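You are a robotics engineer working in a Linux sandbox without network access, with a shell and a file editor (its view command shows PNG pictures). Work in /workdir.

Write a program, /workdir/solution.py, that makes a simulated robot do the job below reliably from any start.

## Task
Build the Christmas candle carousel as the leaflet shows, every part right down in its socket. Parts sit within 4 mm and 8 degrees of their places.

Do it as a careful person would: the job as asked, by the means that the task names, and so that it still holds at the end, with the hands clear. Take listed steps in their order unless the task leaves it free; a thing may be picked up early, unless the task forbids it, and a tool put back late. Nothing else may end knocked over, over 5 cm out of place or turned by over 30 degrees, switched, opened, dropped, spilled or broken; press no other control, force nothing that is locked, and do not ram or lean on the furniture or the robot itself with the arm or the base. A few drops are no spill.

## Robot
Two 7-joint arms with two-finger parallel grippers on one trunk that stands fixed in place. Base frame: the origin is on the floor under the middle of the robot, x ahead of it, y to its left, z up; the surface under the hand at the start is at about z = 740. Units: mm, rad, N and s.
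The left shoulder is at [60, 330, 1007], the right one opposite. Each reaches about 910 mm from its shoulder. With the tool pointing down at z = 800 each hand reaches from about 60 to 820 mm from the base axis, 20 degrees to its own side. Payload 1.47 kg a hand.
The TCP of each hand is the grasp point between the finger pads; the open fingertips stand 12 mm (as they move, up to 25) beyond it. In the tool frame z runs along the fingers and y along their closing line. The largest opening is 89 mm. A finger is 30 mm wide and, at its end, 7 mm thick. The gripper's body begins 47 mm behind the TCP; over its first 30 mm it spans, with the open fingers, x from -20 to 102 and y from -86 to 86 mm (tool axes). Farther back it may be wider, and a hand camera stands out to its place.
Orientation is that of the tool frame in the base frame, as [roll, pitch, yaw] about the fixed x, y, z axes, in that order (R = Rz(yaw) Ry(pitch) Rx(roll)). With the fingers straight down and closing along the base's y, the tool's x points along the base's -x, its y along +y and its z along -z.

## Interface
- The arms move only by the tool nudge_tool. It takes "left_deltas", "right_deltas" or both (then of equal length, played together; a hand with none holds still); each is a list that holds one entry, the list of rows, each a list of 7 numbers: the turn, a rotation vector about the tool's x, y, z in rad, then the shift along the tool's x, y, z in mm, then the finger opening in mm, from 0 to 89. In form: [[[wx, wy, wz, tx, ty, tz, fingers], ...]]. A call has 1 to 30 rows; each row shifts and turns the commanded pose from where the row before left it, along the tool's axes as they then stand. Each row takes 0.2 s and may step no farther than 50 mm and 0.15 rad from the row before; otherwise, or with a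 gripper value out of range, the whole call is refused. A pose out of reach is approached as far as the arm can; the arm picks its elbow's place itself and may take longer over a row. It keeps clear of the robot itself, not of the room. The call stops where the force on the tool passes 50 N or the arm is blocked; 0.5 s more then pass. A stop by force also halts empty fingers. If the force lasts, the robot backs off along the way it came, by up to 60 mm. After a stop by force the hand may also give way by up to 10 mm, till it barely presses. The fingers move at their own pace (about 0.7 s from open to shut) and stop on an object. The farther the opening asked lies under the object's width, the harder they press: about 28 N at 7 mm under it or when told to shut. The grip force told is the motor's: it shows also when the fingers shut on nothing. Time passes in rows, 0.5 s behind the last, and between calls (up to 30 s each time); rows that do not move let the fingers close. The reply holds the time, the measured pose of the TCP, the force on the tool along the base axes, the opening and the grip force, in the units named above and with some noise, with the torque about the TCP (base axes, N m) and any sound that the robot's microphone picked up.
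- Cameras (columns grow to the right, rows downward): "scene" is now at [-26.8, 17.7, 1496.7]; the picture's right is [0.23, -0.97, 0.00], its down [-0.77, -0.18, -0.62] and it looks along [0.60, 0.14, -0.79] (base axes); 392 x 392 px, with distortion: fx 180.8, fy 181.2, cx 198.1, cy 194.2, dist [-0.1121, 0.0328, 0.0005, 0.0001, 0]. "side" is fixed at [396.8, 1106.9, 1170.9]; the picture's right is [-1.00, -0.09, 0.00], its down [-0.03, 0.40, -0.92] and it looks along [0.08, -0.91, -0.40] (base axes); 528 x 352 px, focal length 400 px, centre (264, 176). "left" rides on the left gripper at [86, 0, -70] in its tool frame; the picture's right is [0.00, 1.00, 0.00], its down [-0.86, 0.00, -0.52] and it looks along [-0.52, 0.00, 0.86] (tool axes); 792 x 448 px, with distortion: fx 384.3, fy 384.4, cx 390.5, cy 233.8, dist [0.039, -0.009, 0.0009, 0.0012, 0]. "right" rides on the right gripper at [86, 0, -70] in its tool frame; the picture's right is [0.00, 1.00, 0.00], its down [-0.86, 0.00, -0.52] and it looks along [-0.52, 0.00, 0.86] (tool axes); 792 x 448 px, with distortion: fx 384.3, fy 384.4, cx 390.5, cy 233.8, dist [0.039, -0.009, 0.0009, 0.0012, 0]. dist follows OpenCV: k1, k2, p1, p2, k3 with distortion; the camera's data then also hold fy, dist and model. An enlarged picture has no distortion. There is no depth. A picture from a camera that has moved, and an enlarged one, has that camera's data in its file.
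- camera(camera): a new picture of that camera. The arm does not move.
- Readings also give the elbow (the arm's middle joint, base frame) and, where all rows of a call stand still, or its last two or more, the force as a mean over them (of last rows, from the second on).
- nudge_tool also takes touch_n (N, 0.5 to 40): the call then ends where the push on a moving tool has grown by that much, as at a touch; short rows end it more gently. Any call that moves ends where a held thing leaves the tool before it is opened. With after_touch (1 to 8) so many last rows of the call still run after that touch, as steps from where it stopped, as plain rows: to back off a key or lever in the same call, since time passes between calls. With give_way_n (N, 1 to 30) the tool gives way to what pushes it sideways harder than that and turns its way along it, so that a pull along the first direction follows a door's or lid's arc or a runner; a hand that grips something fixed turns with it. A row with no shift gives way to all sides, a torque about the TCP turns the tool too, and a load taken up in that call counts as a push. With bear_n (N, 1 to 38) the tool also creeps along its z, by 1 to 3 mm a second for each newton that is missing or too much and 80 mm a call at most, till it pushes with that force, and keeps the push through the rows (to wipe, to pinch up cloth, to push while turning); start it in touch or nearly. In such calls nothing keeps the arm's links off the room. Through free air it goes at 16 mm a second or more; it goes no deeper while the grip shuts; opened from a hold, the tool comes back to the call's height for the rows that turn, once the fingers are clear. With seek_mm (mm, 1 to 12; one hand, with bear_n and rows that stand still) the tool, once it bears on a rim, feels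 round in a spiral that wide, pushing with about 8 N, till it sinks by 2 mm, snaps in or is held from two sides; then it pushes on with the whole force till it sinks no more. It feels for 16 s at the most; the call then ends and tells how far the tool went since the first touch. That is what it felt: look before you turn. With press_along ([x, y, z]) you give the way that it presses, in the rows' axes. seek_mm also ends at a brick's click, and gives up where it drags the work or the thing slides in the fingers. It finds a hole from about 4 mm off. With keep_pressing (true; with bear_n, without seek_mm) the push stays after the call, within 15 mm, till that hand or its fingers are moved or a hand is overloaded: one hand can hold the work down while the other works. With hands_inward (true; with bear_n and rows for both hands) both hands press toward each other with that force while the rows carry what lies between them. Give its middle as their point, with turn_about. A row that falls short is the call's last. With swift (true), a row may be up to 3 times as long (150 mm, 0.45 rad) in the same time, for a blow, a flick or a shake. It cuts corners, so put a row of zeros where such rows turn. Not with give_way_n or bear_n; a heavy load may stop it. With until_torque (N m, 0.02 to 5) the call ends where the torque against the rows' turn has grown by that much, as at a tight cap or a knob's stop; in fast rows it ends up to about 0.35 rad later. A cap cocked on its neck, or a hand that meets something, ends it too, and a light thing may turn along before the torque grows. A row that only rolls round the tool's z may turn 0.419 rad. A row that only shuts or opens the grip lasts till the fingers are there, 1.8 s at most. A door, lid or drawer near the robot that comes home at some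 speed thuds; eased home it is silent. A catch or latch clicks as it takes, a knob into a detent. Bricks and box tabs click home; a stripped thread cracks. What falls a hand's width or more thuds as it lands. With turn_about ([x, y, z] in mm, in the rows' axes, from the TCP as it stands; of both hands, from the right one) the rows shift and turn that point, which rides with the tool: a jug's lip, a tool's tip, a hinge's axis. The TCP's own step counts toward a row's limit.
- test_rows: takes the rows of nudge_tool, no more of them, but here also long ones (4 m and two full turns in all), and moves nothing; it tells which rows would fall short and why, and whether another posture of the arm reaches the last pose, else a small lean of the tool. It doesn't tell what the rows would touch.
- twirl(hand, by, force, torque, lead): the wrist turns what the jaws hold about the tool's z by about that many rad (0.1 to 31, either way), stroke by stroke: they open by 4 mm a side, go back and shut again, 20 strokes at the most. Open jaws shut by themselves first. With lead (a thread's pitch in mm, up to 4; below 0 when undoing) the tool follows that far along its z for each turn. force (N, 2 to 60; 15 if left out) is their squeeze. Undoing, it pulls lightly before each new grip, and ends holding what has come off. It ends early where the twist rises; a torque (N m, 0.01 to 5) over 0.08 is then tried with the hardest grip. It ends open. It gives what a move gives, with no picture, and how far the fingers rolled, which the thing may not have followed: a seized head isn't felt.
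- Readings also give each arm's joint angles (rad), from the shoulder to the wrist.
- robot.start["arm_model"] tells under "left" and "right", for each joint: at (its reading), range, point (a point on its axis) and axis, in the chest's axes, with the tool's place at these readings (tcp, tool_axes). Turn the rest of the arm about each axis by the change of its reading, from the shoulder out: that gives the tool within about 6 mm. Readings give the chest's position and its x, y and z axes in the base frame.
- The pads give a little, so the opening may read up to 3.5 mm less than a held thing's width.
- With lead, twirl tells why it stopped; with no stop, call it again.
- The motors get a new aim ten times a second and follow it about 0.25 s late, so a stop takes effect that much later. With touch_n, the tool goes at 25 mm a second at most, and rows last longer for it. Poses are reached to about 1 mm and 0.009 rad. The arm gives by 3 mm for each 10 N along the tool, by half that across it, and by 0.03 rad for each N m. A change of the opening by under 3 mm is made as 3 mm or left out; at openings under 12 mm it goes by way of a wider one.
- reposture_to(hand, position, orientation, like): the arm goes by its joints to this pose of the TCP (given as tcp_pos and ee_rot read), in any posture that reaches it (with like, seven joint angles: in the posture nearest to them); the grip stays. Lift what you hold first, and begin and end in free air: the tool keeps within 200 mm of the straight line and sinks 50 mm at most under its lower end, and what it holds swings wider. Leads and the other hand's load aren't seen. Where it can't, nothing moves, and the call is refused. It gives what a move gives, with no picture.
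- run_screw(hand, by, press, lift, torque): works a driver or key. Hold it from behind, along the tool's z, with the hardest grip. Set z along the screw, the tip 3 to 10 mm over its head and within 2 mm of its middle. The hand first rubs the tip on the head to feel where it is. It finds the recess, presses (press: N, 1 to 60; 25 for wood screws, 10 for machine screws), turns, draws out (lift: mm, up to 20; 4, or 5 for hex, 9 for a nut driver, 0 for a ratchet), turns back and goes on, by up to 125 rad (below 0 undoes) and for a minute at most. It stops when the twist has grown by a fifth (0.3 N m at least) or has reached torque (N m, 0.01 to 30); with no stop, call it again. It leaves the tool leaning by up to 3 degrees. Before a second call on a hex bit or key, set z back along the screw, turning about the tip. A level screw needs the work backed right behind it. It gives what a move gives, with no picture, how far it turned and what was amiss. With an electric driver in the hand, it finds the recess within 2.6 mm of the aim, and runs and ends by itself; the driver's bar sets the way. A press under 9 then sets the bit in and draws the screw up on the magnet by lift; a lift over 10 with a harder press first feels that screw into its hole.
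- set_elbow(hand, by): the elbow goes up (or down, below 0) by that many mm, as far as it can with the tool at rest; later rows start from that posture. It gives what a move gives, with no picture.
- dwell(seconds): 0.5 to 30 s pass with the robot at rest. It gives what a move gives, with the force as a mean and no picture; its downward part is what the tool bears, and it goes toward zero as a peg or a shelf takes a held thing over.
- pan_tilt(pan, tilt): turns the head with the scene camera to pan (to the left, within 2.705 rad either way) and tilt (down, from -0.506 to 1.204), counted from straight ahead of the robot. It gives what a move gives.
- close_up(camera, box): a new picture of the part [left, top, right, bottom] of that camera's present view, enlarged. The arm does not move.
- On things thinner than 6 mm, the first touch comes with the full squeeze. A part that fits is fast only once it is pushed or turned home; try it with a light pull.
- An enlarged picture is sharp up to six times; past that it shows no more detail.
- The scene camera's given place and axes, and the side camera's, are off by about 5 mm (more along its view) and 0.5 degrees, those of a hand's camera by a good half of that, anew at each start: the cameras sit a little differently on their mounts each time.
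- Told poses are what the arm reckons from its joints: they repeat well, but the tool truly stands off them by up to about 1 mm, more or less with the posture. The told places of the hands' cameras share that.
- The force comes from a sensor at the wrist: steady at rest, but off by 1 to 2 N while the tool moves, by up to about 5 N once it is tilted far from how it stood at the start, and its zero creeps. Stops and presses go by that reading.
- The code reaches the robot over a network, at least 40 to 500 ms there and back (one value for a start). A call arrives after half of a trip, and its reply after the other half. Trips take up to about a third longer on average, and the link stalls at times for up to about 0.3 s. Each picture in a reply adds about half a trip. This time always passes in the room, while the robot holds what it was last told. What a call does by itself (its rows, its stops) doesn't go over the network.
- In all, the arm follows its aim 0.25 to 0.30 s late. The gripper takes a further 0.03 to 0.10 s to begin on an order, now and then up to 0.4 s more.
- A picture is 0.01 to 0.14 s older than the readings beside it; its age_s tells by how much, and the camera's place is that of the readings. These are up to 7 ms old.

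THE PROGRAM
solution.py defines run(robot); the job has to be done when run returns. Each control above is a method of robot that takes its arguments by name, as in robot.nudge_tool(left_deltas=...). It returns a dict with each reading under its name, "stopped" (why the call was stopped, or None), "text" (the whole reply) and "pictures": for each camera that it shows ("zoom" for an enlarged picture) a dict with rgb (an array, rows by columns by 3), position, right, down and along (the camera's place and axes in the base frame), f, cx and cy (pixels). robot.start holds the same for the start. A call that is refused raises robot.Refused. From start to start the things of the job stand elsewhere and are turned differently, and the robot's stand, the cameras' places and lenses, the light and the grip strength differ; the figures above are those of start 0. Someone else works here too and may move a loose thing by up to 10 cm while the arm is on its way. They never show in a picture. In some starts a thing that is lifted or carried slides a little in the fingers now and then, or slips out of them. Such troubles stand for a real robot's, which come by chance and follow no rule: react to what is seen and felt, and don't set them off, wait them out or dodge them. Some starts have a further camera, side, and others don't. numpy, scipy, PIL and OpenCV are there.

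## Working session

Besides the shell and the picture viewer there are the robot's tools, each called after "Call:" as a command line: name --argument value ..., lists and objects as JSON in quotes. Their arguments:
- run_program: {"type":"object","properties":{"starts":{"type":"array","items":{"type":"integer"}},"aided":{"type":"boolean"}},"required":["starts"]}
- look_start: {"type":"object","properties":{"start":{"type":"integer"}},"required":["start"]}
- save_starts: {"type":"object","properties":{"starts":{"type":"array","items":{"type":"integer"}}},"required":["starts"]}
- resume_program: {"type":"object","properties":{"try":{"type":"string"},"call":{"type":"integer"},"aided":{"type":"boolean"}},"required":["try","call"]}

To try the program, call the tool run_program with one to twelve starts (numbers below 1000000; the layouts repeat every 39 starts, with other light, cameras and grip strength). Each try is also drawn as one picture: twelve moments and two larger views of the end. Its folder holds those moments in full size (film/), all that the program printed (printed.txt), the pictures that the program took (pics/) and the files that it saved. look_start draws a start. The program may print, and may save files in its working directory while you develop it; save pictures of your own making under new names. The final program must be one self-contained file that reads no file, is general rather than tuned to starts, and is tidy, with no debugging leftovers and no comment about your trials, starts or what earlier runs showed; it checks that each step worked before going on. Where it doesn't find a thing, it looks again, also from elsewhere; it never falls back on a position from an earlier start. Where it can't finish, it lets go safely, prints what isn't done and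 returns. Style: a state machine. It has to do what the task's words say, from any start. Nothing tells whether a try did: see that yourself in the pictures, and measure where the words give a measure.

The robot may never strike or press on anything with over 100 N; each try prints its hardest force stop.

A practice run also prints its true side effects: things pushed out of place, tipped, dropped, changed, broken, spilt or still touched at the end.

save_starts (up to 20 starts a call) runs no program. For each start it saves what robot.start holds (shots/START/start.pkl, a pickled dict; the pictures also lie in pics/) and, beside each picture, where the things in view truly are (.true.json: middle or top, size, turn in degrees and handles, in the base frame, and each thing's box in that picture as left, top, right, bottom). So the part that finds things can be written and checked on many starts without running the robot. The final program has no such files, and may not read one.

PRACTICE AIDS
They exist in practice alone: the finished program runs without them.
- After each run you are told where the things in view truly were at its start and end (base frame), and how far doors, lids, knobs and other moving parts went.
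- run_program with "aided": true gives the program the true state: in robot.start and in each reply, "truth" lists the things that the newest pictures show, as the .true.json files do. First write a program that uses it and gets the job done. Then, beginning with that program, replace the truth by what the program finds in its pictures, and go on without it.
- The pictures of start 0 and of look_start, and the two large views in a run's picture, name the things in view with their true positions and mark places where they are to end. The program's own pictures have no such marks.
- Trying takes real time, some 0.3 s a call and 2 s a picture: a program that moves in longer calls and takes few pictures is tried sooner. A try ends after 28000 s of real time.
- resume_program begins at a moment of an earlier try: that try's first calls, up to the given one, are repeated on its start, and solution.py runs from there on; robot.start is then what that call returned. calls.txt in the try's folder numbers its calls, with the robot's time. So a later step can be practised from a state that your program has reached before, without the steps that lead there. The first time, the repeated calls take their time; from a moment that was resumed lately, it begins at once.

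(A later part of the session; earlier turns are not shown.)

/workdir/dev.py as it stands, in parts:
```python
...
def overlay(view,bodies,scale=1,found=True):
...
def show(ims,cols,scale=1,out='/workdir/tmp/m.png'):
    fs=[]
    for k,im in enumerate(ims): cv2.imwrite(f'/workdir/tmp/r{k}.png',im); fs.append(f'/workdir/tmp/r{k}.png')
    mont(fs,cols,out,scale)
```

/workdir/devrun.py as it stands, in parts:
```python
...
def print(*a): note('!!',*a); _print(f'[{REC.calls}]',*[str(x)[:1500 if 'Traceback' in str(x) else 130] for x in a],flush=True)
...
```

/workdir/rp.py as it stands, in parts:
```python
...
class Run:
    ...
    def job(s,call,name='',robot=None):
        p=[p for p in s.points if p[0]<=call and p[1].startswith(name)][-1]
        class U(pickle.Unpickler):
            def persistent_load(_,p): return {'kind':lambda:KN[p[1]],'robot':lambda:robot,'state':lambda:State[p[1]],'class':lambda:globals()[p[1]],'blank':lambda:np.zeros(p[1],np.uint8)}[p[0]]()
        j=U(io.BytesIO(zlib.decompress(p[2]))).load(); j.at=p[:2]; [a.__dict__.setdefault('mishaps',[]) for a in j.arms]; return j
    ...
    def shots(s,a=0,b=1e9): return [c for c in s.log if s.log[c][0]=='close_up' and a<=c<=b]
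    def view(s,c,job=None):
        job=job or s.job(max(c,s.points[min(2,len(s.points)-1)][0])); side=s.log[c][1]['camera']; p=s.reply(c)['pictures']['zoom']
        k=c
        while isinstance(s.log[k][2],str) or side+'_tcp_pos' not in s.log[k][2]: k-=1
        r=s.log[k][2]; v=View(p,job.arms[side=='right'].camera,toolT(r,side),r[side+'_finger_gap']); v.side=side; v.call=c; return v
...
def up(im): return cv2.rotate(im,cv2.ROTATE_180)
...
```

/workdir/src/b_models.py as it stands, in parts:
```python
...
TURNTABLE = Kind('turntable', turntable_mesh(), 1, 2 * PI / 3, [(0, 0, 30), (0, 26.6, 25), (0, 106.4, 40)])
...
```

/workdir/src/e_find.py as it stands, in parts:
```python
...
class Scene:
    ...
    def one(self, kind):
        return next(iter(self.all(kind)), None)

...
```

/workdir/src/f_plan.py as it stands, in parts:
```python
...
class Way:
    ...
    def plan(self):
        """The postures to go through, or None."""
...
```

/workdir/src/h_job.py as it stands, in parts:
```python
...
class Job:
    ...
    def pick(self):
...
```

Call:
run_program --starts '[14,19,20,34,2,8,37,15]'

```text
start 14: the program ran to its end; ended at 212 s after 104 calls; force stops 0; side effects: none; picture: runs/024_start14/film.png
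truly, at the start (base frame, mm): carousel base middle [429.0, 55.0, 761.0], turned -81.0 degrees; carousel post middle [572.0, 385.0, 814.0], turned -99.0 degrees; small red candle middle [524.0, 393.0, 783.0], turned -99.0 degrees; carousel post middle [564.0, 339.0, 814.0], turned -99.0 degrees; small red candle middle [517.0, 347.0, 783.0], turned -99.0 degrees; carousel post middle [557.0, 294.0, 814.0], turned -99.0 degrees; small red candle middle [509.0, 302.0, 783.0], turned -99.0 degrees; carousel post middle [549.0, 249.0, 814.0], turned -99.0 degrees; small red candle middle [502.0, 256.0, 783.0], turned -99.0 degrees; carousel turntable middle [364.0, 279.0, 832.0], turned -179.0 degrees; little fir tree middle [253.0, -39.0, 769.0], turned -90.0 degrees; little fir tree middle [303.0, -121.0, 769.0], turned -92.0 degrees; little fir tree middle [296.0, -187.0, 769.0], turned 147.0 degrees; carousel cross middle [345.0, 478.0, 746.0], turned 65.0 degrees; carousel hub middle [292.0, -274.0, 750.0], turned -7.0 degrees; carousel vane middle [416.0, -145.0, 762.0], turned 80.0 degrees
truly, at the end (base frame, mm): carousel base middle [429.0, 55.0, 761.0], turned -81.0 degrees; carousel post middle [572.0, 385.0, 814.0], turned -99.0 degrees; small red candle middle [524.0, 393.0, 783.0], turned -99.0 degrees; carousel post middle [564.0, 339.0, 814.0], turned -99.0 degrees; small red candle middle [517.0, 347.0, 783.0], turned -99.0 degrees; carousel post middle [557.0, 294.0, 814.0], turned -99.0 degrees; small red candle middle [509.0, 302.0, 783.0], turned -99.0 degrees; carousel post middle [549.0, 249.0, 814.0], turned -99.0 degrees; small red candle middle [502.0, 256.0, 783.0], turned -99.0 degrees; carousel turntable middle [433.0, 55.0, 852.0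], turned 158.0 degrees; little fir tree middle [253.0, -39.0, 769.0], turned -90.0 degrees; little fir tree middle [303.0, -121.0, 769.0], turned -92.0 degrees; little fir tree middle [462.0, 60.0, 818.0], turned -140.0 degrees; carousel cross middle [345.0, 478.0, 746.0], turned 65.0 degrees; carousel hub middle [292.0, -274.0, 750.0], turned -7.0 degrees; carousel vane middle [416.0, -145.0, 762.0], turned 80.0 degrees

start 19: the program ran to its end; ended at 380 s after 186 calls; force stops 0; side effects: none; picture: runs/024_start19/film.png
truly, at the start (base frame, mm): carousel base middle [652.0, 41.0, 761.0], turned -94.0 degrees; carousel post middle [752.0, 396.0, 814.0], turned -70.0 degrees; small red candle middle [707.0, 380.0, 783.0], turned -70.0 degrees; carousel post middle [768.0, 352.0, 814.0], turned -70.0 degrees; small red candle middle [723.0, 336.0, 783.0], turned -70.0 degrees; carousel post middle [783.0, 309.0, 814.0], turned -70.0 degrees; small red candle middle [738.0, 293.0, 783.0], turned -70.0 degrees; carousel post middle [799.0, 266.0, 814.0], turned -70.0 degrees; small red candle middle [753.0, 250.0, 783.0], turned -70.0 degrees; carousel turntable middle [615.0, 323.0, 823.0], turned -2.0 degrees; little fir tree middle [469.0, -308.0, 769.0], turned 74.0 degrees; little fir tree middle [462.0, -261.0, 769.0], turned 83.0 degrees; little fir tree middle [501.0, 89.0, 769.0], turned 178.0 degrees; carousel cross middle [576.0, 469.0, 746.0], turned 82.0 degrees; carousel hub middle [488.0, -394.0, 750.0], turned 97.0 degrees; carousel vane middle [484.0, -63.0, 746.0], turned -82.0 degrees
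truly, at the end (base frame, mm): carousel base middle [625.0, 137.0, 761.0], turned -94.0 degrees; carousel post middle [752.0, 396.0, 814.0], turned -70.0 degrees; small red candle middle [707.0, 380.0, 783.0], turned -70.0 degrees; carousel post middle [768.0, 352.0, 814.0], turned -70.0 degrees; small red candle middle [723.0, 336.0, 783.0], turned -70.0 degrees; carousel post middle [783.0, 309.0, 814.0], turned -70.0 degrees; small red candle middle [738.0, 293.0, 783.0], turned -70.0 degrees; carousel post middle [799.0, 266.0, 814.0], turned -70.0 degrees; small red candle middle [753.0, 250.0, 783.0], turned -70.0 degrees; carousel turntable middle [627.0, 133.0, 852.0], turned -34.0 degrees; little fir tree middle [469.0, -308.0, 769.0], turned 74.0 degrees; little fir tree middle [462.0, -261.0, 769.0], turned 83.0 degrees; little fir tree middle [639.0, 106.0, 818.0], turned -124.0 degrees; carousel cross middle [576.0, 469.0, 746.0], turned 82.0 degrees; carousel hub middle [488.0, -394.0, 750.0], turned 97.0 degrees; carousel vane middle [484.0, -63.0, 746.0], turned -82.0 degrees
[66] PICK: the fingers did not shut on the turntable at [609, 314, 829]
[100] PICK: the turntable at [602, 308, 830] is not where it was

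start 20: the program ran to its end; ended at 187 s after 102 calls; force stops 0; side effects: none; picture: runs/024_start20/film.png
truly, at the start (base frame, mm): carousel base middle [732.0, 194.0, 761.0], turned -88.0 degrees; carousel post middle [733.0, 495.0, 814.0], turned -77.0 degrees; small red candle middle [686.0, 484.0, 783.0], turned -77.0 degrees; carousel post middle [743.0, 451.0, 814.0], turned -77.0 degrees; small red candle middle [696.0, 440.0, 783.0], turned -77.0 degrees; carousel post middle [754.0, 406.0, 814.0], turned -77.0 degrees; small red candle middle [707.0, 395.0, 783.0], turned -77.0 degrees; carousel post middle [764.0, 361.0, 814.0], turned -77.0 degrees; small red candle middle [717.0, 350.0, 783.0], turned -77.0 degrees; carousel turntable middle [537.0, 421.0, 837.0], turned -94.0 degrees; little fir tree middle [500.0, 277.0, 769.0], turned -22.0 degrees; little fir tree middle [528.0, 150.0, 769.0], turned -67.0 degrees; little fir tree middle [532.0, 56.0, 769.0], turned 129.0 degrees; carousel cross middle [625.0, 670.0, 746.0], turned 133.0 degrees; carousel hub middle [644.0, -163.0, 750.0], turned -166.0 degrees; carousel vane middle [653.0, 21.0, 746.0], turned 37.0 degrees
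truly, at the end (base frame, mm): carousel base middle [629.0, 236.0, 761.0], turned -84.0 degrees; carousel post middle [733.0, 495.0, 814.0], turned -77.0 degrees; small red candle middle [686.0, 484.0, 783.0], turned -77.0 degrees; carousel post middle [743.0, 451.0, 814.0], turned -77.0 degrees; small red candle middle [696.0, 440.0, 783.0], turned -77.0 degrees; carousel post middle [754.0, 406.0, 814.0], turned -77.0 degrees; small red candle middle [707.0, 395.0, 783.0], turned -77.0 degrees; carousel post middle [764.0, 361.0, 814.0], turned -77.0 degrees; small red candle middle [717.0, 350.0, 783.0], turned -77.0 degrees; carousel turntable middle [633.0, 234.0, 852.0], turned -114.0 degrees; little fir tree middle [500.0, 277.0, 769.0], turned -22.0 degrees; little fir tree middle [660.0, 222.0, 818.0], turned 24.0 degrees; little fir tree middle [532.0, 56.0, 769.0], turned 129.0 degrees; carousel cross middle [625.0, 670.0, 746.0], turned 133.0 degrees; carousel hub middle [644.0, -163.0, 750.0], turned -166.0 degrees; carousel vane middle [653.0, 21.0, 746.0], turned 37.0 degrees

start 34: the program ran to its end; ended at 179 s after 87 calls; force stops 0; side effects: none; picture: runs/024_start34/film.png
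truly, at the start (base frame, mm): carousel base middle [523.0, 173.0, 761.0], turned -89.0 degrees; carousel post middle [613.0, 494.0, 814.0], turned -96.0 degrees; small red candle middle [565.0, 500.0, 783.0], turned -96.0 degrees; carousel post middle [608.0, 449.0, 814.0], turned -96.0 degrees; small red candle middle [560.0, 454.0, 783.0], turned -96.0 degrees; carousel post middle [603.0, 403.0, 814.0], turned -96.0 degrees; small red candle middle [555.0, 408.0, 783.0], turned -96.0 degrees; carousel post middle [598.0, 357.0, 814.0], turned -96.0 degrees; small red candle middle [550.0, 362.0, 783.0], turned -96.0 degrees; carousel turntable middle [393.0, 364.0, 837.0], turned -101.0 degrees; little fir tree middle [357.0, 252.0, 769.0], turned -90.0 degrees; little fir tree middle [373.0, 101.0, 769.0], turned -120.0 degrees; little fir tree middle [415.0, -273.0, 769.0], turned -35.0 degrees; carousel cross middle [496.0, 611.0, 746.0], turned -177.0 degrees; carousel hub middle [368.0, -176.0, 750.0], turned -55.0 degrees; carousel vane middle [431.0, 3.0, 746.0], turned -42.0 degrees
truly, at the end (base frame, mm): carousel base middle [523.0, 173.0, 761.0], turned -89.0 degrees; carousel post middle [613.0, 494.0, 814.0], turned -96.0 degrees; small red candle middle [565.0, 500.0, 783.0], turned -96.0 degrees; carousel post middle [608.0, 449.0, 814.0], turned -96.0 degrees; small red candle middle [560.0, 454.0, 783.0], turned -96.0 degrees; carousel post middle [603.0, 403.0, 814.0], turned -96.0 degrees; small red candle middle [555.0, 408.0, 783.0], turned -96.0 degrees; carousel post middle [598.0, 357.0, 814.0], turned -96.0 degrees; small red candle middle [550.0, 362.0, 783.0], turned -96.0 degrees; carousel turntable middle [527.0, 171.0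, 852.0], turned -119.0 degrees; little fir tree middle [553.0, 157.0, 818.0], turned -103.0 degrees; little fir tree middle [373.0, 101.0, 769.0], turned -120.0 degrees; little fir tree middle [415.0, -273.0, 769.0], turned -35.0 degrees; carousel cross middle [496.0, 611.0, 746.0], turned -177.0 degrees; carousel hub middle [368.0, -176.0, 750.0], turned -55.0 degrees; carousel vane middle [431.0, 3.0, 746.0], turned -42.0 degrees

start 2: the program ran to its end; ended at 179 s after 86 calls; force stops 0; side effects: none; picture: runs/024_start2/film.png
truly, at the start (base frame, mm): carousel base middle [509.0, 14.0, 761.0], turned -81.0 degrees; carousel post middle [650.0, 322.0, 814.0], turned -88.0 degrees; small red candle middle [602.0, 320.0, 783.0], turned -88.0 degrees; carousel post middle [652.0, 276.0, 814.0], turned -88.0 degrees; small red candle middle [604.0, 274.0, 783.0], turned -88.0 degrees; carousel post middle [653.0, 230.0, 814.0], turned -88.0 degrees; small red candle middle [605.0, 228.0, 783.0], turned -88.0 degrees; carousel post middle [655.0, 184.0, 814.0], turned -88.0 degrees; small red candle middle [607.0, 182.0, 783.0], turned -88.0 degrees; carousel turntable middle [716.0, 443.0, 832.0], turned 85.0 degrees; little fir tree middle [352.0, 10.0, 769.0], turned 130.0 degrees; little fir tree middle [407.0, -155.0, 769.0], turned -49.0 degrees; little fir tree middle [422.0, -208.0, 769.0], turned -142.0 degrees; carousel cross middle [465.0, 365.0, 746.0], turned 57.0 degrees; carousel hub middle [369.0, -319.0, 750.0], turned 179.0 degrees; carousel vane middle [452.0, -316.0, 746.0], turned -110.0 degrees
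truly, at the end (base frame, mm): carousel base middle [509.0, 14.0, 761.0], turned -81.0 degrees; carousel post middle [650.0, 322.0, 814.0], turned -88.0 degrees; small red candle middle [602.0, 320.0, 783.0], turned -88.0 degrees; carousel post middle [652.0, 276.0, 814.0], turned -88.0 degrees; small red candle middle [604.0, 274.0, 783.0], turned -88.0 degrees; carousel post middle [653.0, 230.0, 814.0], turned -88.0 degrees; small red candle middle [605.0, 228.0, 783.0], turned -88.0 degrees; carousel post middle [655.0, 184.0, 814.0], turned -88.0 degrees; small red candle middle [607.0, 182.0, 783.0], turned -88.0 degrees; carousel turntable middle [513.0, 15.0, 852.0], turned 39.0 degrees; little fir tree middle [352.0, 10.0, 769.0], turned 130.0 degrees; little fir tree middle [407.0, -155.0, 769.0], turned -49.0 degrees; little fir tree middle [543.0, 19.0, 818.0], turned -3.0 degrees; carousel cross middle [465.0, 365.0, 746.0], turned 57.0 degrees; carousel hub middle [369.0, -319.0, 750.0], turned 179.0 degrees; carousel vane middle [452.0, -316.0, 746.0], turned -110.0 degrees

start 8: the program ran to its end; ended at 207 s after 107 calls; force stops 0; side effects: none; picture: runs/024_start8/film.png
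truly, at the start (base frame, mm): carousel base middle [698.0, 68.0, 761.0], turned -94.0 degrees; carousel post middle [776.0, 450.0, 814.0], turned -100.0 degrees; small red candle middle [728.0, 458.0, 783.0], turned -100.0 degrees; carousel post middle [768.0, 404.0, 814.0], turned -100.0 degrees; small red candle middle [721.0, 412.0, 783.0], turned -100.0 degrees; carousel post middle [760.0, 359.0, 814.0], turned -100.0 degrees; small red candle middle [713.0, 367.0, 783.0], turned -100.0 degrees; carousel post middle [752.0, 314.0, 814.0], turned -100.0 degrees; small red candle middle [705.0, 322.0, 783.0], turned -100.0 degrees; carousel turntable middle [508.0, 192.0, 832.0], turned 70.0 degrees; little fir tree middle [845.0, -4.0, 769.0], turned 65.0 degrees; little fir tree middle [499.0, -341.0, 769.0], turned 88.0 degrees; little fir tree middle [519.0, -9.0, 769.0], turned 19.0 degrees; carousel cross middle [589.0, 524.0, 746.0], turned -2.0 degrees; carousel hub middle [564.0, -251.0, 750.0], turned 14.0 degrees; carousel vane middle [523.0, -130.0, 746.0], turned -133.0 degrees
truly, at the end (base frame, mm): carousel base middle [628.0, 76.0, 761.0], turned -84.0 degrees; carousel post middle [776.0, 450.0, 814.0], turned -100.0 degrees; small red candle middle [728.0, 458.0, 783.0], turned -100.0 degrees; carousel post middle [768.0, 404.0, 814.0], turned -100.0 degrees; small red candle middle [721.0, 412.0, 783.0], turned -100.0 degrees; carousel post middle [760.0, 359.0, 814.0], turned -100.0 degrees; small red candle middle [713.0, 367.0, 783.0], turned -100.0 degrees; carousel post middle [752.0, 314.0, 814.0], turned -100.0 degrees; small red candle middle [705.0, 322.0, 783.0], turned -100.0 degrees; carousel turntable middle [629.0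, 72.0, 852.0], turned 67.0 degrees; little fir tree middle [632.0, 43.0, 818.0], turned 132.0 degrees; little fir tree middle [499.0, -341.0, 769.0], turned 88.0 degrees; little fir tree middle [519.0, -9.0, 769.0], turned 19.0 degrees; carousel cross middle [589.0, 524.0, 746.0], turned -2.0 degrees; carousel hub middle [564.0, -251.0, 750.0], turned 14.0 degrees; carousel vane middle [523.0, -130.0, 746.0], turned -133.0 degrees

start 37: the program ran to its end; ended at 171 s after 81 calls; force stops 0; side effects: none; picture: runs/024_start37/film.png
truly, at the start (base frame, mm): carousel base middle [573.0, 64.0, 761.0], turned -99.0 degrees; carousel post middle [660.0, 406.0, 814.0], turned -92.0 degrees; small red candle middle [612.0, 407.0, 783.0], turned -92.0 degrees; carousel post middle [659.0, 360.0, 814.0], turned -92.0 degrees; small red candle middle [611.0, 361.0, 783.0], turned -92.0 degrees; carousel post middle [658.0, 314.0, 814.0], turned -92.0 degrees; small red candle middle [610.0, 316.0, 783.0], turned -92.0 degrees; carousel post middle [657.0, 268.0, 814.0], turned -92.0 degrees; small red candle middle [609.0, 270.0, 783.0], turned -92.0 degrees; carousel turntable middle [519.0, 230.0, 823.0], turned 88.0 degrees; little fir tree middle [410.0, 42.0, 769.0], turned 79.0 degrees; little fir tree middle [418.0, -137.0, 769.0], turned -68.0 degrees; little fir tree middle [440.0, -376.0, 769.0], turned -97.0 degrees; carousel cross middle [489.0, 477.0, 746.0], turned 105.0 degrees; carousel hub middle [471.0, -304.0, 750.0], turned -51.0 degrees; carousel vane middle [561.0, -119.0, 762.0], turned 90.0 degrees
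truly, at the end (base frame, mm): carousel base middle [573.0, 64.0, 761.0], turned -99.0 degrees; carousel post middle [660.0, 406.0, 814.0], turned -92.0 degrees; small red candle middle [612.0, 407.0, 783.0], turned -92.0 degrees; carousel post middle [659.0, 360.0, 814.0], turned -92.0 degrees; small red candle middle [611.0, 361.0, 783.0], turned -92.0 degrees; carousel post middle [658.0, 314.0, 814.0], turned -92.0 degrees; small red candle middle [610.0, 316.0, 783.0], turned -92.0 degrees; carousel post middle [657.0, 268.0, 814.0], turned -92.0 degrees; small red candle middle [609.0, 270.0, 783.0], turned -92.0 degrees; carousel turntable middle [574.0, 60.0, 852.0], turned 79.0 degrees; little fir tree middle [584.0, 32.0, 818.0], turned 41.0 degrees; little fir tree middle [418.0, -137.0, 769.0], turned -68.0 degrees; little fir tree middle [440.0, -376.0, 769.0], turned -97.0 degrees; carousel cross middle [489.0, 477.0, 746.0], turned 105.0 degrees; carousel hub middle [471.0, -304.0, 750.0], turned -51.0 degrees; carousel vane middle [561.0, -119.0, 762.0], turned 90.0 degrees

start 15: the program ran to its end; ended at 200 s after 110 calls; force stops 0; side effects: none; picture: runs/024_start15/film.png
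truly, at the start (base frame, mm): carousel base middle [663.0, 93.0, 761.0], turned -91.0 degrees; carousel post middle [790.0, 370.0, 814.0], turned -112.0 degrees; small red candle middle [745.0, 388.0, 783.0], turned -112.0 degrees; carousel post middle [772.0, 327.0, 814.0], turned -112.0 degrees; small red candle middle [728.0, 345.0, 783.0], turned -112.0 degrees; carousel post middle [755.0, 285.0, 814.0], turned -112.0 degrees; small red candle middle [710.0, 303.0, 783.0], turned -112.0 degrees; carousel post middle [737.0, 242.0, 814.0], turned -112.0 degrees; small red candle middle [693.0, 260.0, 783.0], turned -112.0 degrees; carousel turntable middle [538.0, 291.0, 832.0], turned -60.0 degrees; little fir tree middle [486.0, 152.0, 769.0], turned -50.0 degrees; little fir tree middle [525.0, -196.0, 769.0], turned 79.0 degrees; little fir tree middle [457.0, -166.0, 769.0], turned -104.0 degrees; carousel cross middle [686.0, 545.0, 746.0], turned 31.0 degrees; carousel hub middle [517.0, -342.0, 750.0], turned 56.0 degrees; carousel vane middle [895.0, -110.0, 746.0], turned 35.0 degrees
truly, at the end (base frame, mm): carousel base middle [520.0, 460.0, 761.0], turned -59.0 degrees; carousel post middle [790.0, 370.0, 814.0], turned -112.0 degrees; small red candle middle [745.0, 388.0, 783.0], turned -112.0 degrees; carousel post middle [772.0, 327.0, 814.0], turned -112.0 degrees; small red candle middle [728.0, 345.0, 783.0], turned -112.0 degrees; carousel post middle [755.0, 285.0, 814.0], turned -112.0 degrees; small red candle middle [710.0, 303.0, 783.0], turned -112.0 degrees; carousel post middle [737.0, 242.0, 814.0], turned -112.0 degrees; small red candle middle [693.0, 260.0, 783.0], turned -112.0 degrees; carousel turntable middle [523.0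, 463.0, 852.0], turned -44.0 degrees; little fir tree middle [544.0, 485.0, 818.0], turned 24.0 degrees; little fir tree middle [525.0, -196.0, 769.0], turned 79.0 degrees; little fir tree middle [457.0, -166.0, 769.0], turned -104.0 degrees; carousel cross middle [686.0, 545.0, 746.0], turned 31.0 degrees; carousel hub middle [517.0, -342.0, 750.0], turned 56.0 degrees; carousel vane middle [895.0, -110.0, 746.0], turned 35.0 degrees
```

```bash
cd /workdir && grep -h -e refused -e posture -e '!!' -e around runs/024_*/notes.txt | cut -c1-220; tail -qn1 runs/024_*/notes.txt; grep -v -e settle runs/024_start19/notes.txt | cut -c1-200 | sed -n 12,200p; grep -H plan runs/024_*/notes.txt | cut -c9-
```

```text
   posture [-0.15  0.    0.15 -0.01 -0.    0.    0.01]
!! PICK: the fingers did not shut on the turntable at [609, 314, 829]
!! PICK: the turntable at [602, 308, 830] is not where it was
   around candle at [707, 380, 783] 0.57 0.04
   around candle at [605, 228, 784] 0.57 0.1
[104] PICK t=212 real=392
[110] PICK t=200 real=388
[186] PICK t=379 real=592
[86] PICK t=178 real=348
[102] PICK t=187 real=370
[87] PICK t=179 real=349
[81] PICK t=171 real=388
[107] PICK t=207 real=382
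   travel right 1 0.05 [0.61 0.01]
   travel right 1 0.08 [0.69 0.01]
   travel right 1 0.02 [0.66 0.  ]
   travel right 1 0.13 [0.63 0.  ]
   scene leaflet at [970, 17, 870]; base at [652, 41, 760]; turntable at [605, 313, 832]; cross at [575, 468, 745]; post rack at [753, 322, 749]; vane rack at [673, -226, 751]; post at [751, 396, 814]
[34] CHOOSE t=53 real=200
[34] PICK t=53 real=204
   plan base at [652, 41, 760] left relay lean 0 cost 0.8
   travel right 1 0.01 [0.59 0.  ]
   travel left 1 0.01 [0.57 0.  ]
   found base at [652, 41, 760] [ 0.54 -0.03 -0.07] [-0.   0.1  0. ] z 739.22 0.9 0.98 606
   down [0.21 0.18 0.19] [ 0.2  0.1 -0.1] None
   grip 15.6 16.0 13.5 [ 0.2 -0.2 -0.1]
   lifted 15.6 [ 0.1 -0.3 -4.8] 4.7
   hold [-0.3   0.01  0.34] [-0.1  0.1  0. ] 0.9 0.89 0.98 518
[48] SET_DOWN t=105 real=243
   travel left 1 0.0 [0.74 0.  ]
   down [-0.91 -0.04 -1.02] [ 0.1 -0.3 -3.2] stopped in row 8 
[52] RELEASE t=111 real=250
   found base at [625, 137, 760] [-0.34 -0.06  0.01] [0.  0.2 0.1] z 738.99 0.91 0.98 609
[55] CHOOSE t=114 real=254
[55] PICK t=114 real=255
   plan turntable at [605, 313, 832] left  lean 0 cost 0.5
   travel left 3 0.01 [0.44 0.01]
   found turntable at [605, 313, 832] [-2.03 -1.77 -0.91] [-0.6  5.2  5.9] z 740.91 0.62 0.79 902
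   down [ 0.07 -0.27 -0.19] [ 0.  -0.6 -0.2] None
   grip 0.0 4.7 15.3 [ 0.  -0.2 -0.3]
!! PICK: the fingers did not shut on the turntable at [609, 314, 829]
[66] RECOVER t=132 real=274
[68] SURVEY t=136 real=277
   travel left 1 0.02 [0.41 0.  ]
   travel left 1 0.05 [1.16 0.01]
   travel left 1 0.04 [0.57 0.  ]
   travel left 1 0.09 [0.41 0.01]
   travel left 1 0.01 [0.32 0.01]
   travel left 1 0.01 [1. 0.]
   travel right 1 0.0 [0.33 0.  ]
   travel right 1 0.05 [0.23 0.  ]
   travel right 1 0.06 [0.69 0.  ]
   travel right 1 0.04 [0.27 0.  ]
   travel right 1 0.14 [0.32 0.  ]
   review turntable at [609, 314, 829] [ 0.4 -0.1 -0.8] 0.63 0.78
   review tree at [462, -260, 770] [-0.   0.3 -0.1] 0.67 0.92
   review tree at [469, -308, 769] [-0.3 -0.  -0. ] 0.68 0.9
   scene leaflet at [970, 17, 871]; base at [625, 137, 761]; cross at [575, 469, 745]; post rack at [752, 323, 750]; vane rack at [673, -226, 751]; post at [751, 396, 814]; post at [798, 266, 813]; po
[95] CHOOSE t=181 real=358
[95] PICK t=181 real=358
   plan turntable at [602, 308, 830] left  lean 0 cost 0.5
   travel right 1 0.02 [0.46 0.  ]
   travel left 1 0.02 [1.1 0. ]
   found turntable at [602, 308, 830] [-1.21 -0.5  -0.57] [ 0.9  1.4 -1.7] z 737.56 0.55 0.73 920
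!! PICK: the turntable at [602, 308, 830] is not where it was
[100] RECOVER t=210 real=382
[102] SURVEY t=218 real=387
   travel left 1 0.01 [0.48 0.  ]
   travel left 1 0.03 [0.81 0.  ]
   travel left 1 0.06 [1.59 0.  ]
   travel left 1 0.01 [0.63 0.  ]
   travel left 1 0.03 [0.23 0.  ]
   travel left 1 0.02 [0.22 0.01]
   travel right 1 0.0 [0.17 0.  ]
   travel right 1 0.02 [0.54 0.  ]
   travel right 1 0.02 [0.55 0.01]
   travel right 1 0.04 [0.64 0.  ]
   travel right 1 0.1 [1.07 0.  ]
   review turntable at [602, 308, 830] [ 0.  -1.  -0.9] 0.54 0.64
   review tree at [468, -308, 769] [-0.3 -0.7 -0.1] 0.7 0.9
   scene leaflet at [970, 17, 871]; base at [625, 137, 760]; cross at [575, 469, 746]; post rack at [753, 323, 749]; vane rack at [673, -226, 749]; post at [751, 395, 814]; post at [797, 265, 814]; po
[131] CHOOSE t=263 real=454
[131] PICK t=263 real=454
   plan turntable at [616, 324, 821] left  lean 10 cost 0.6
   travel right 1 0.02 [0.3 0. ]
   travel left 1 0.04 [0.46 0.01]
   found turntable at [616, 324, 821] [-0.75 -0.07  1.23] [-0.1  0.2 -0.2] z 740.57 0.85 0.92 1697
   down [-0.11  0.1   0.21] [ 0.4 -0.4 -0.1] None
   grip 4.8 4.7 19.1 [ 0.2 -0.2 -0.2]
   lifted 4.8 [ 0.3 -0.2 -0.9] 0.8
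   hold [ 0.54 -0.28  0.34] [ 0.2  0.1 -0.4] 0.81 0.84 0.96 787
[147] CARRY t=316 real=499
   travel left 3 0.02 [0.49 0.  ]
[149] INSERT t=320 real=505
   hold [-0.22  0.02 -0.18] [-0.  -0.2  0.1] 0.8 0.83 0.96 785
   found base at [625, 137, 760] [-0.05  0.01  0.12] [-0.  -0.1 -0. ] z 738.91 0.84 0.94 703
   found base at [625, 137, 760] [0.17 0.19 0.15] [-0.1  0.1 -0. ] z 739.06 0.85 0.95 731
   miss [-0.24  0.52 -0.62]
   in 0 [-0.44  0.02  0.28] [ 0.6 -0.5 -0.2] stopped in row 19
[161] RELEASE t=335 real=526
   found base at [625, 137, 760] [-0.19 -0.32  0.29] [ 0.  -0.1  0. ] z 739.35 0.84 0.93 794
   found turntable at [625, 137, 852] [ 0.03 -0.18  1.73] [ 0.   0.4 -0.5] z 761.09 0.86 0.95 809
   seated turntable 0 [-0.13 -0.12  1.73] [ 0.4  0.2 -0. ]
[164] CHOOSE t=338 real=534
[164] PICK t=338 real=539
   plan tree at [500, 89, 769] left  lean -20 cost 3.0
   travel left 3 0.07 [0.33 0.  ]
   found tree at [500, 89, 769] [ 0.81  1.42 -0.57] [ 0.  -0.1 -1.4] z 738.97 0.69 0.96 199
   down [-0.37  0.25  0.09] [ 0.2 -0.5  0.2] None
   grip 22.9 23.0 20.6 [ 0.3 -0.6  0.2]
   lifted 22.9 [ 0.4 -0.1 -0.2] 0.4
   hold [-0.3   0.1   0.55] [-0.3  0.2 -0.1] 0.93 0.93 0.87 423
[175] CARRY t=363 real=561
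   travel left 3 0.01 [0.72 0.  ]
[178] INSERT t=368 real=566
   hold [-0.2  -0.01  0.11] [-0.1 -0.3 -0.3] 0.89 0.9 0.89 425
   found turntable at [626, 137, 854] [-0.34  0.64 -2.46] [ 0.3 -0.3  0.2] z 758.63 0.82 0.96 568
   around candle at [707, 380, 783] 0.57 0.04
   found turntable at [625, 137, 851] [ 0.13 -0.21  0.45] [-0.2 -0.1 -0.1] z 759.08 0.8 0.95 404
   miss [-0.3   0.23  0.02]
   in 0 [-0.02 -0.04 -1.86] [-0.5 -0.1  3.1] None
[183] RELEASE t=377 real=582
   found turntable at [625, 137, 852] [0.12 0.51 0.01] [2.9 1.4 0.2] z 759.08 0.81 0.95 590
   found tree at [640, 107, 817] [-0.6   0.48 -0.94] [-0.4 -0.3 -0. ] z 786.25 0.69 0.94 182
   seated tree 2 [-0.53 -0.48 -0.98] [ 0.2 -0.5  0. ]
[186] CHOOSE t=379 real=589
[186] PICK t=379 real=592
_start14/notes.txt:   plan turntable at [365, 279, 832] left  lean 0 cost 0.5
_start14/notes.txt:   plan tree at [297, -188, 770] left  lean -20 cost 2.6
_start15/notes.txt:   plan base at [664, 93, 761] left relay lean 0 cost 0.8
_start15/notes.txt:   plan turntable at [539, 291, 833] left  lean 0 cost 0.5
_start15/notes.txt:   plan tree at [486, 152, 769] left  lean -20 cost 2.6
_start19/notes.txt:   plan base at [652, 41, 760] left relay lean 0 cost 0.8
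_start19/notes.txt:   plan turntable at [605, 313, 832] left  lean 0 cost 0.5
_start19/notes.txt:   plan turntable at [602, 308, 830] left  lean 0 cost 0.5
_start19/notes.txt:   plan turntable at [616, 324, 821] left  lean 10 cost 0.6
_start19/notes.txt:   plan tree at [500, 89, 769] left  lean -20 cost 3.0
_start2/notes.txt:   plan turntable at [714, 443, 832] left  lean 0 cost 0.6
_start2/notes.txt:   plan tree at [422, -208, 769] left  lean -20 cost 2.9
_start20/notes.txt:   plan base at [732, 194, 760] left relay lean 0 cost 0.9
_start20/notes.txt:   plan turntable at [538, 421, 837] left  lean 0 cost 0.5
_start20/notes.txt:   plan tree at [528, 151, 769] left  lean -20 cost 3.3
_start34/notes.txt:   plan turntable at [393, 364, 836] left  lean 0 cost 0.5
_start34/notes.txt:   plan tree at [358, 252, 769] left  lean -20 cost 2.8
_start37/notes.txt:   plan turntable at [526, 224, 821] left  lean 0 cost 0.5
_start37/notes.txt:   plan tree at [411, 41, 769] left  lean -20 cost 2.7
_start8/notes.txt:   plan base at [698, 69, 760] left relay lean 0 cost 1.0
_start8/notes.txt:   plan turntable at [509, 193, 832] left  lean 0 cost 0.5
_start8/notes.txt:   plan tree at [845, -3, 769] right  lean 45 cost 5.5
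```

View /workdir/runs/024_start15/film.png

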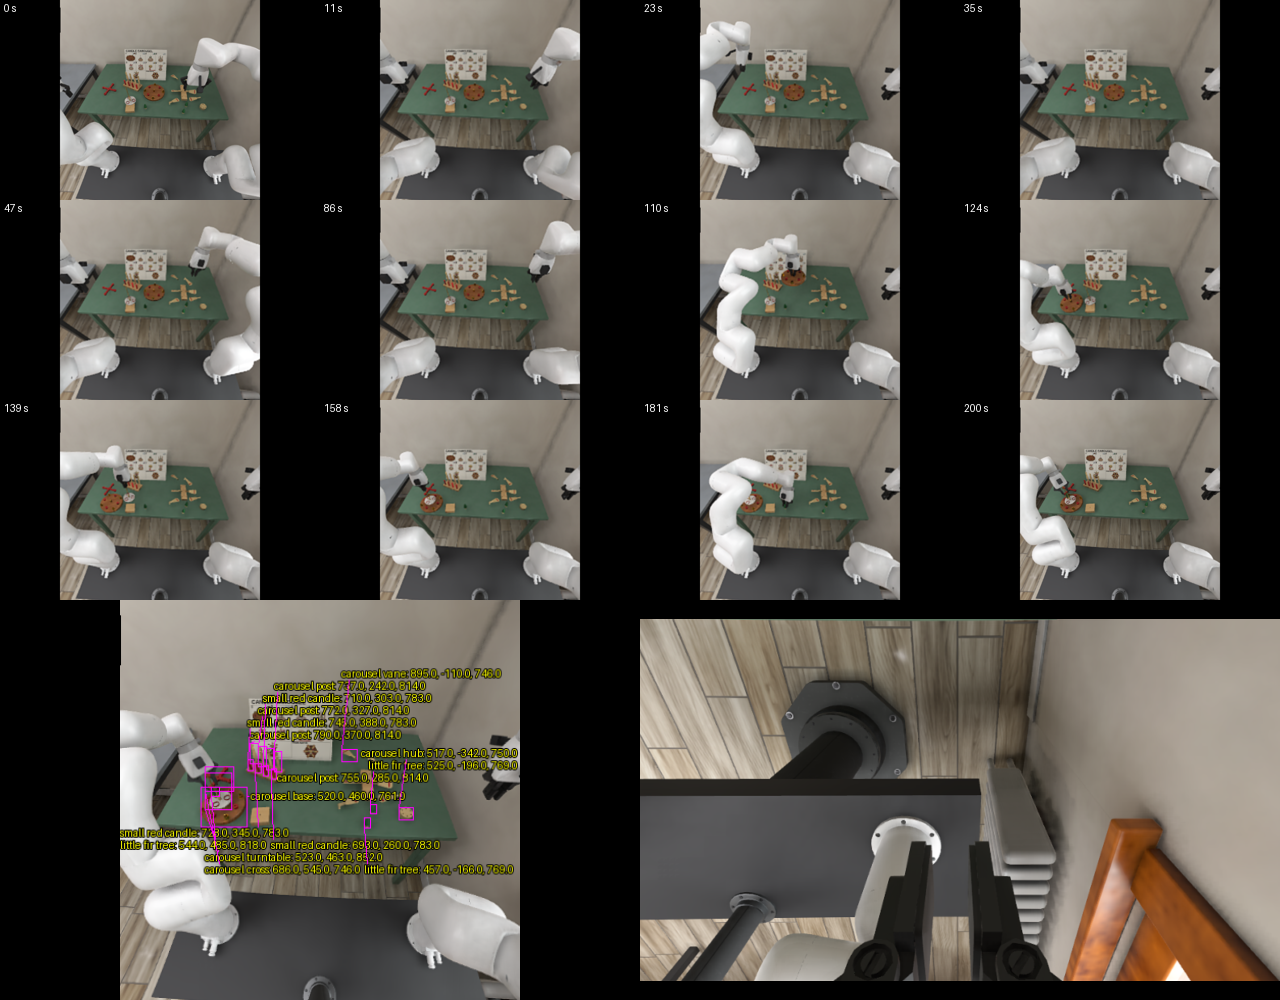

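```bash
cd /workdir && ls start0/pics shots/15 shots/15/pics && cat shots/15/pics/*scene.true.json | head -c 1800; python - <<'E'
from rp import *
R=Run('024_start19'); s=R.shots(55,64); print(s)
j=R.job(66,'RECOVER'); j0=R.job(55,'PICK')
ims=[]
for c in s:
    v=R.view(c); ims.append(up(overlay(v,[j.scene.one(TURNTABLE).body])))
for c in R.shots(0,34)[:4]:
    v=R.view(c,j0); ims.append(up(overlay(v,[j0.scene.one(TURNTABLE).body])))
show(ims,2,0.9)
print(j0.scene.one(TURNTABLE).pose, j.scene.one(TURNTABLE).pose,R.job(147,'CARRY').plan.pick.part)
E
```

```text
shots/15:
pics
start.pkl

shots/15/pics:
000_left.json
000_left.png
000_left.true.json
000_right.json
000_right.png
000_right.true.json
000_scene.json
000_scene.png
000_scene.true.json
000_side.json
000_side.png
000_side.true.json

start0/pics:
000_left.json
000_left.png
000_right.json
000_right.png
000_scene.json
000_scene.png
000_side.json
000_side.png
{"time_s": 0.0, "things": [{"name": "carousel base", "centre": [663.0, 93.0, 761.0], "size": [200.0, 200.0, 42.0], "yaw": -91.0, "tilt": 0, "foot_top_z": [740.0, 782.0], "box": [163, 163, 205, 199]}, {"name": "carousel post", "centre": [790.0, 370.0, 814.0], "size": [16.0, 16.0, 134.0], "yaw": -112.0, "tilt": 0, "foot_top_z": [747.0, 881.0], "box": [127, 140, 135, 160]}, {"name": "small red candle", "centre": [745.0, 388.0, 783.0], "size": [14.0, 14.0, 77.0], "yaw": -112.0, "tilt": 0, "foot_top_z": [745.0, 822.0], "box": [125, 156, 130, 167]}, {"name": "carousel post", "centre": [772.0, 327.0, 814.0], "size": [16.0, 16.0, 134.0], "yaw": -112.0, "tilt": 0, "foot_top_z": [747.0, 881.0], "box": [135, 143, 143, 163]}, {"name": "small red candle", "centre": [728.0, 345.0, 783.0], "size": [14.0, 14.0, 77.0], "yaw": -112.0, "tilt": 0, "foot_top_z": [745.0, 822.0], "box":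 [132, 160, 138, 169]}, {"name": "carousel post", "centre": [755.0, 285.0, 814.0], "size": [16.0, 16.0, 134.0], "yaw": -112.0, "tilt": 0, "foot_top_z": [747.0, 881.0], "box": [143, 145, 150, 166]}, {"name": "small red candle", "centre": [710.0, 303.0, 783.0], "size": [14.0, 14.0, 77.0], "yaw": -112.0, "tilt": 0, "foot_top_z": [745.0, 822.0], "box": [140, 162, 145, 172]}, {"name": "carousel post", "centre": [737.0, 242.0, 814.0], "size": [16.0, 16.0, 134.0], "yaw": -112.0, "tilt": 0, "foot_top_z": [747.0, 881.0], "box": [151, 148, 158, 168]}, {"name": "small red candle", "centre": [693.0, 260.0, 783.0], "size": [14.0, 14.0, 77.0], "yaw": -112.0, "tilt": 0, "foot_top_z": [745.0, 822.0], "box": [148, 165, 153, 175]}, {"name": "carousel turntable", "centre": [538.0, 291.0, 832.0], "size": [96.0, 96.0, 185.0], "yaw": -60.0, "tilt": 0, "foot_top_z": [740.0, 925.0], "box": [127, 172, 148, 207]}, {"name": "little fir t[55, 60]
[[ -0.    -0.99   0.16 589.91]
 [  0.99   0.02   0.16 297.79]
 [ -0.16   0.16   0.97 741.82]
 [  0.     0.     0.     1.  ]] [[ -0.12  -0.97   0.23 587.88]
 [  0.98  -0.07   0.19 296.02]
 [ -0.17   0.25   0.95 740.91]
 [  0.     0.     0.     1.  ]] [[  0.9   -0.3    0.32 585.9 ]
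 [  0.2    0.92   0.33 293.65]
 [ -0.4   -0.23   0.89 739.34]
 [  0.     0.     0.     1.  ]]
```

```bash
cd /workdir && ls && wc -l src/*
```

```text
build.py
dev.py
devrun.py
e1.py
e2.py
e3.py
e4.py
e5.py
e6.py
e7.py
ed.py
explib.py
lg.py
lv.py
mont.py
off.py
pics
pm.py
rot.py
rp.py
runs
shots
solution.py
src
start0
sv.py
t1.py
t10.py
t11.py
t12.py
t13.py
t14.py
t15.py
t16.py
t17.py
t18.py
t19.py
t2.py
t20.py
t21.py
t22.py
t23.py
t24.py
t25.py
t26.py
t27.py
t28.py
t3.py
t4.py
t5.py
t6.py
t7.py
t8.py
t9.py
tmp
topmap.py
x1.py
x2.py
x3.py
  168 src/a_geom.py
  157 src/b_models.py
  248 src/c_fit.py
  219 src/d_arm.py
  397 src/e_find.py
  377 src/f_plan.py
  240 src/g_work.py
  284 src/h_job.py
 2090 total
```

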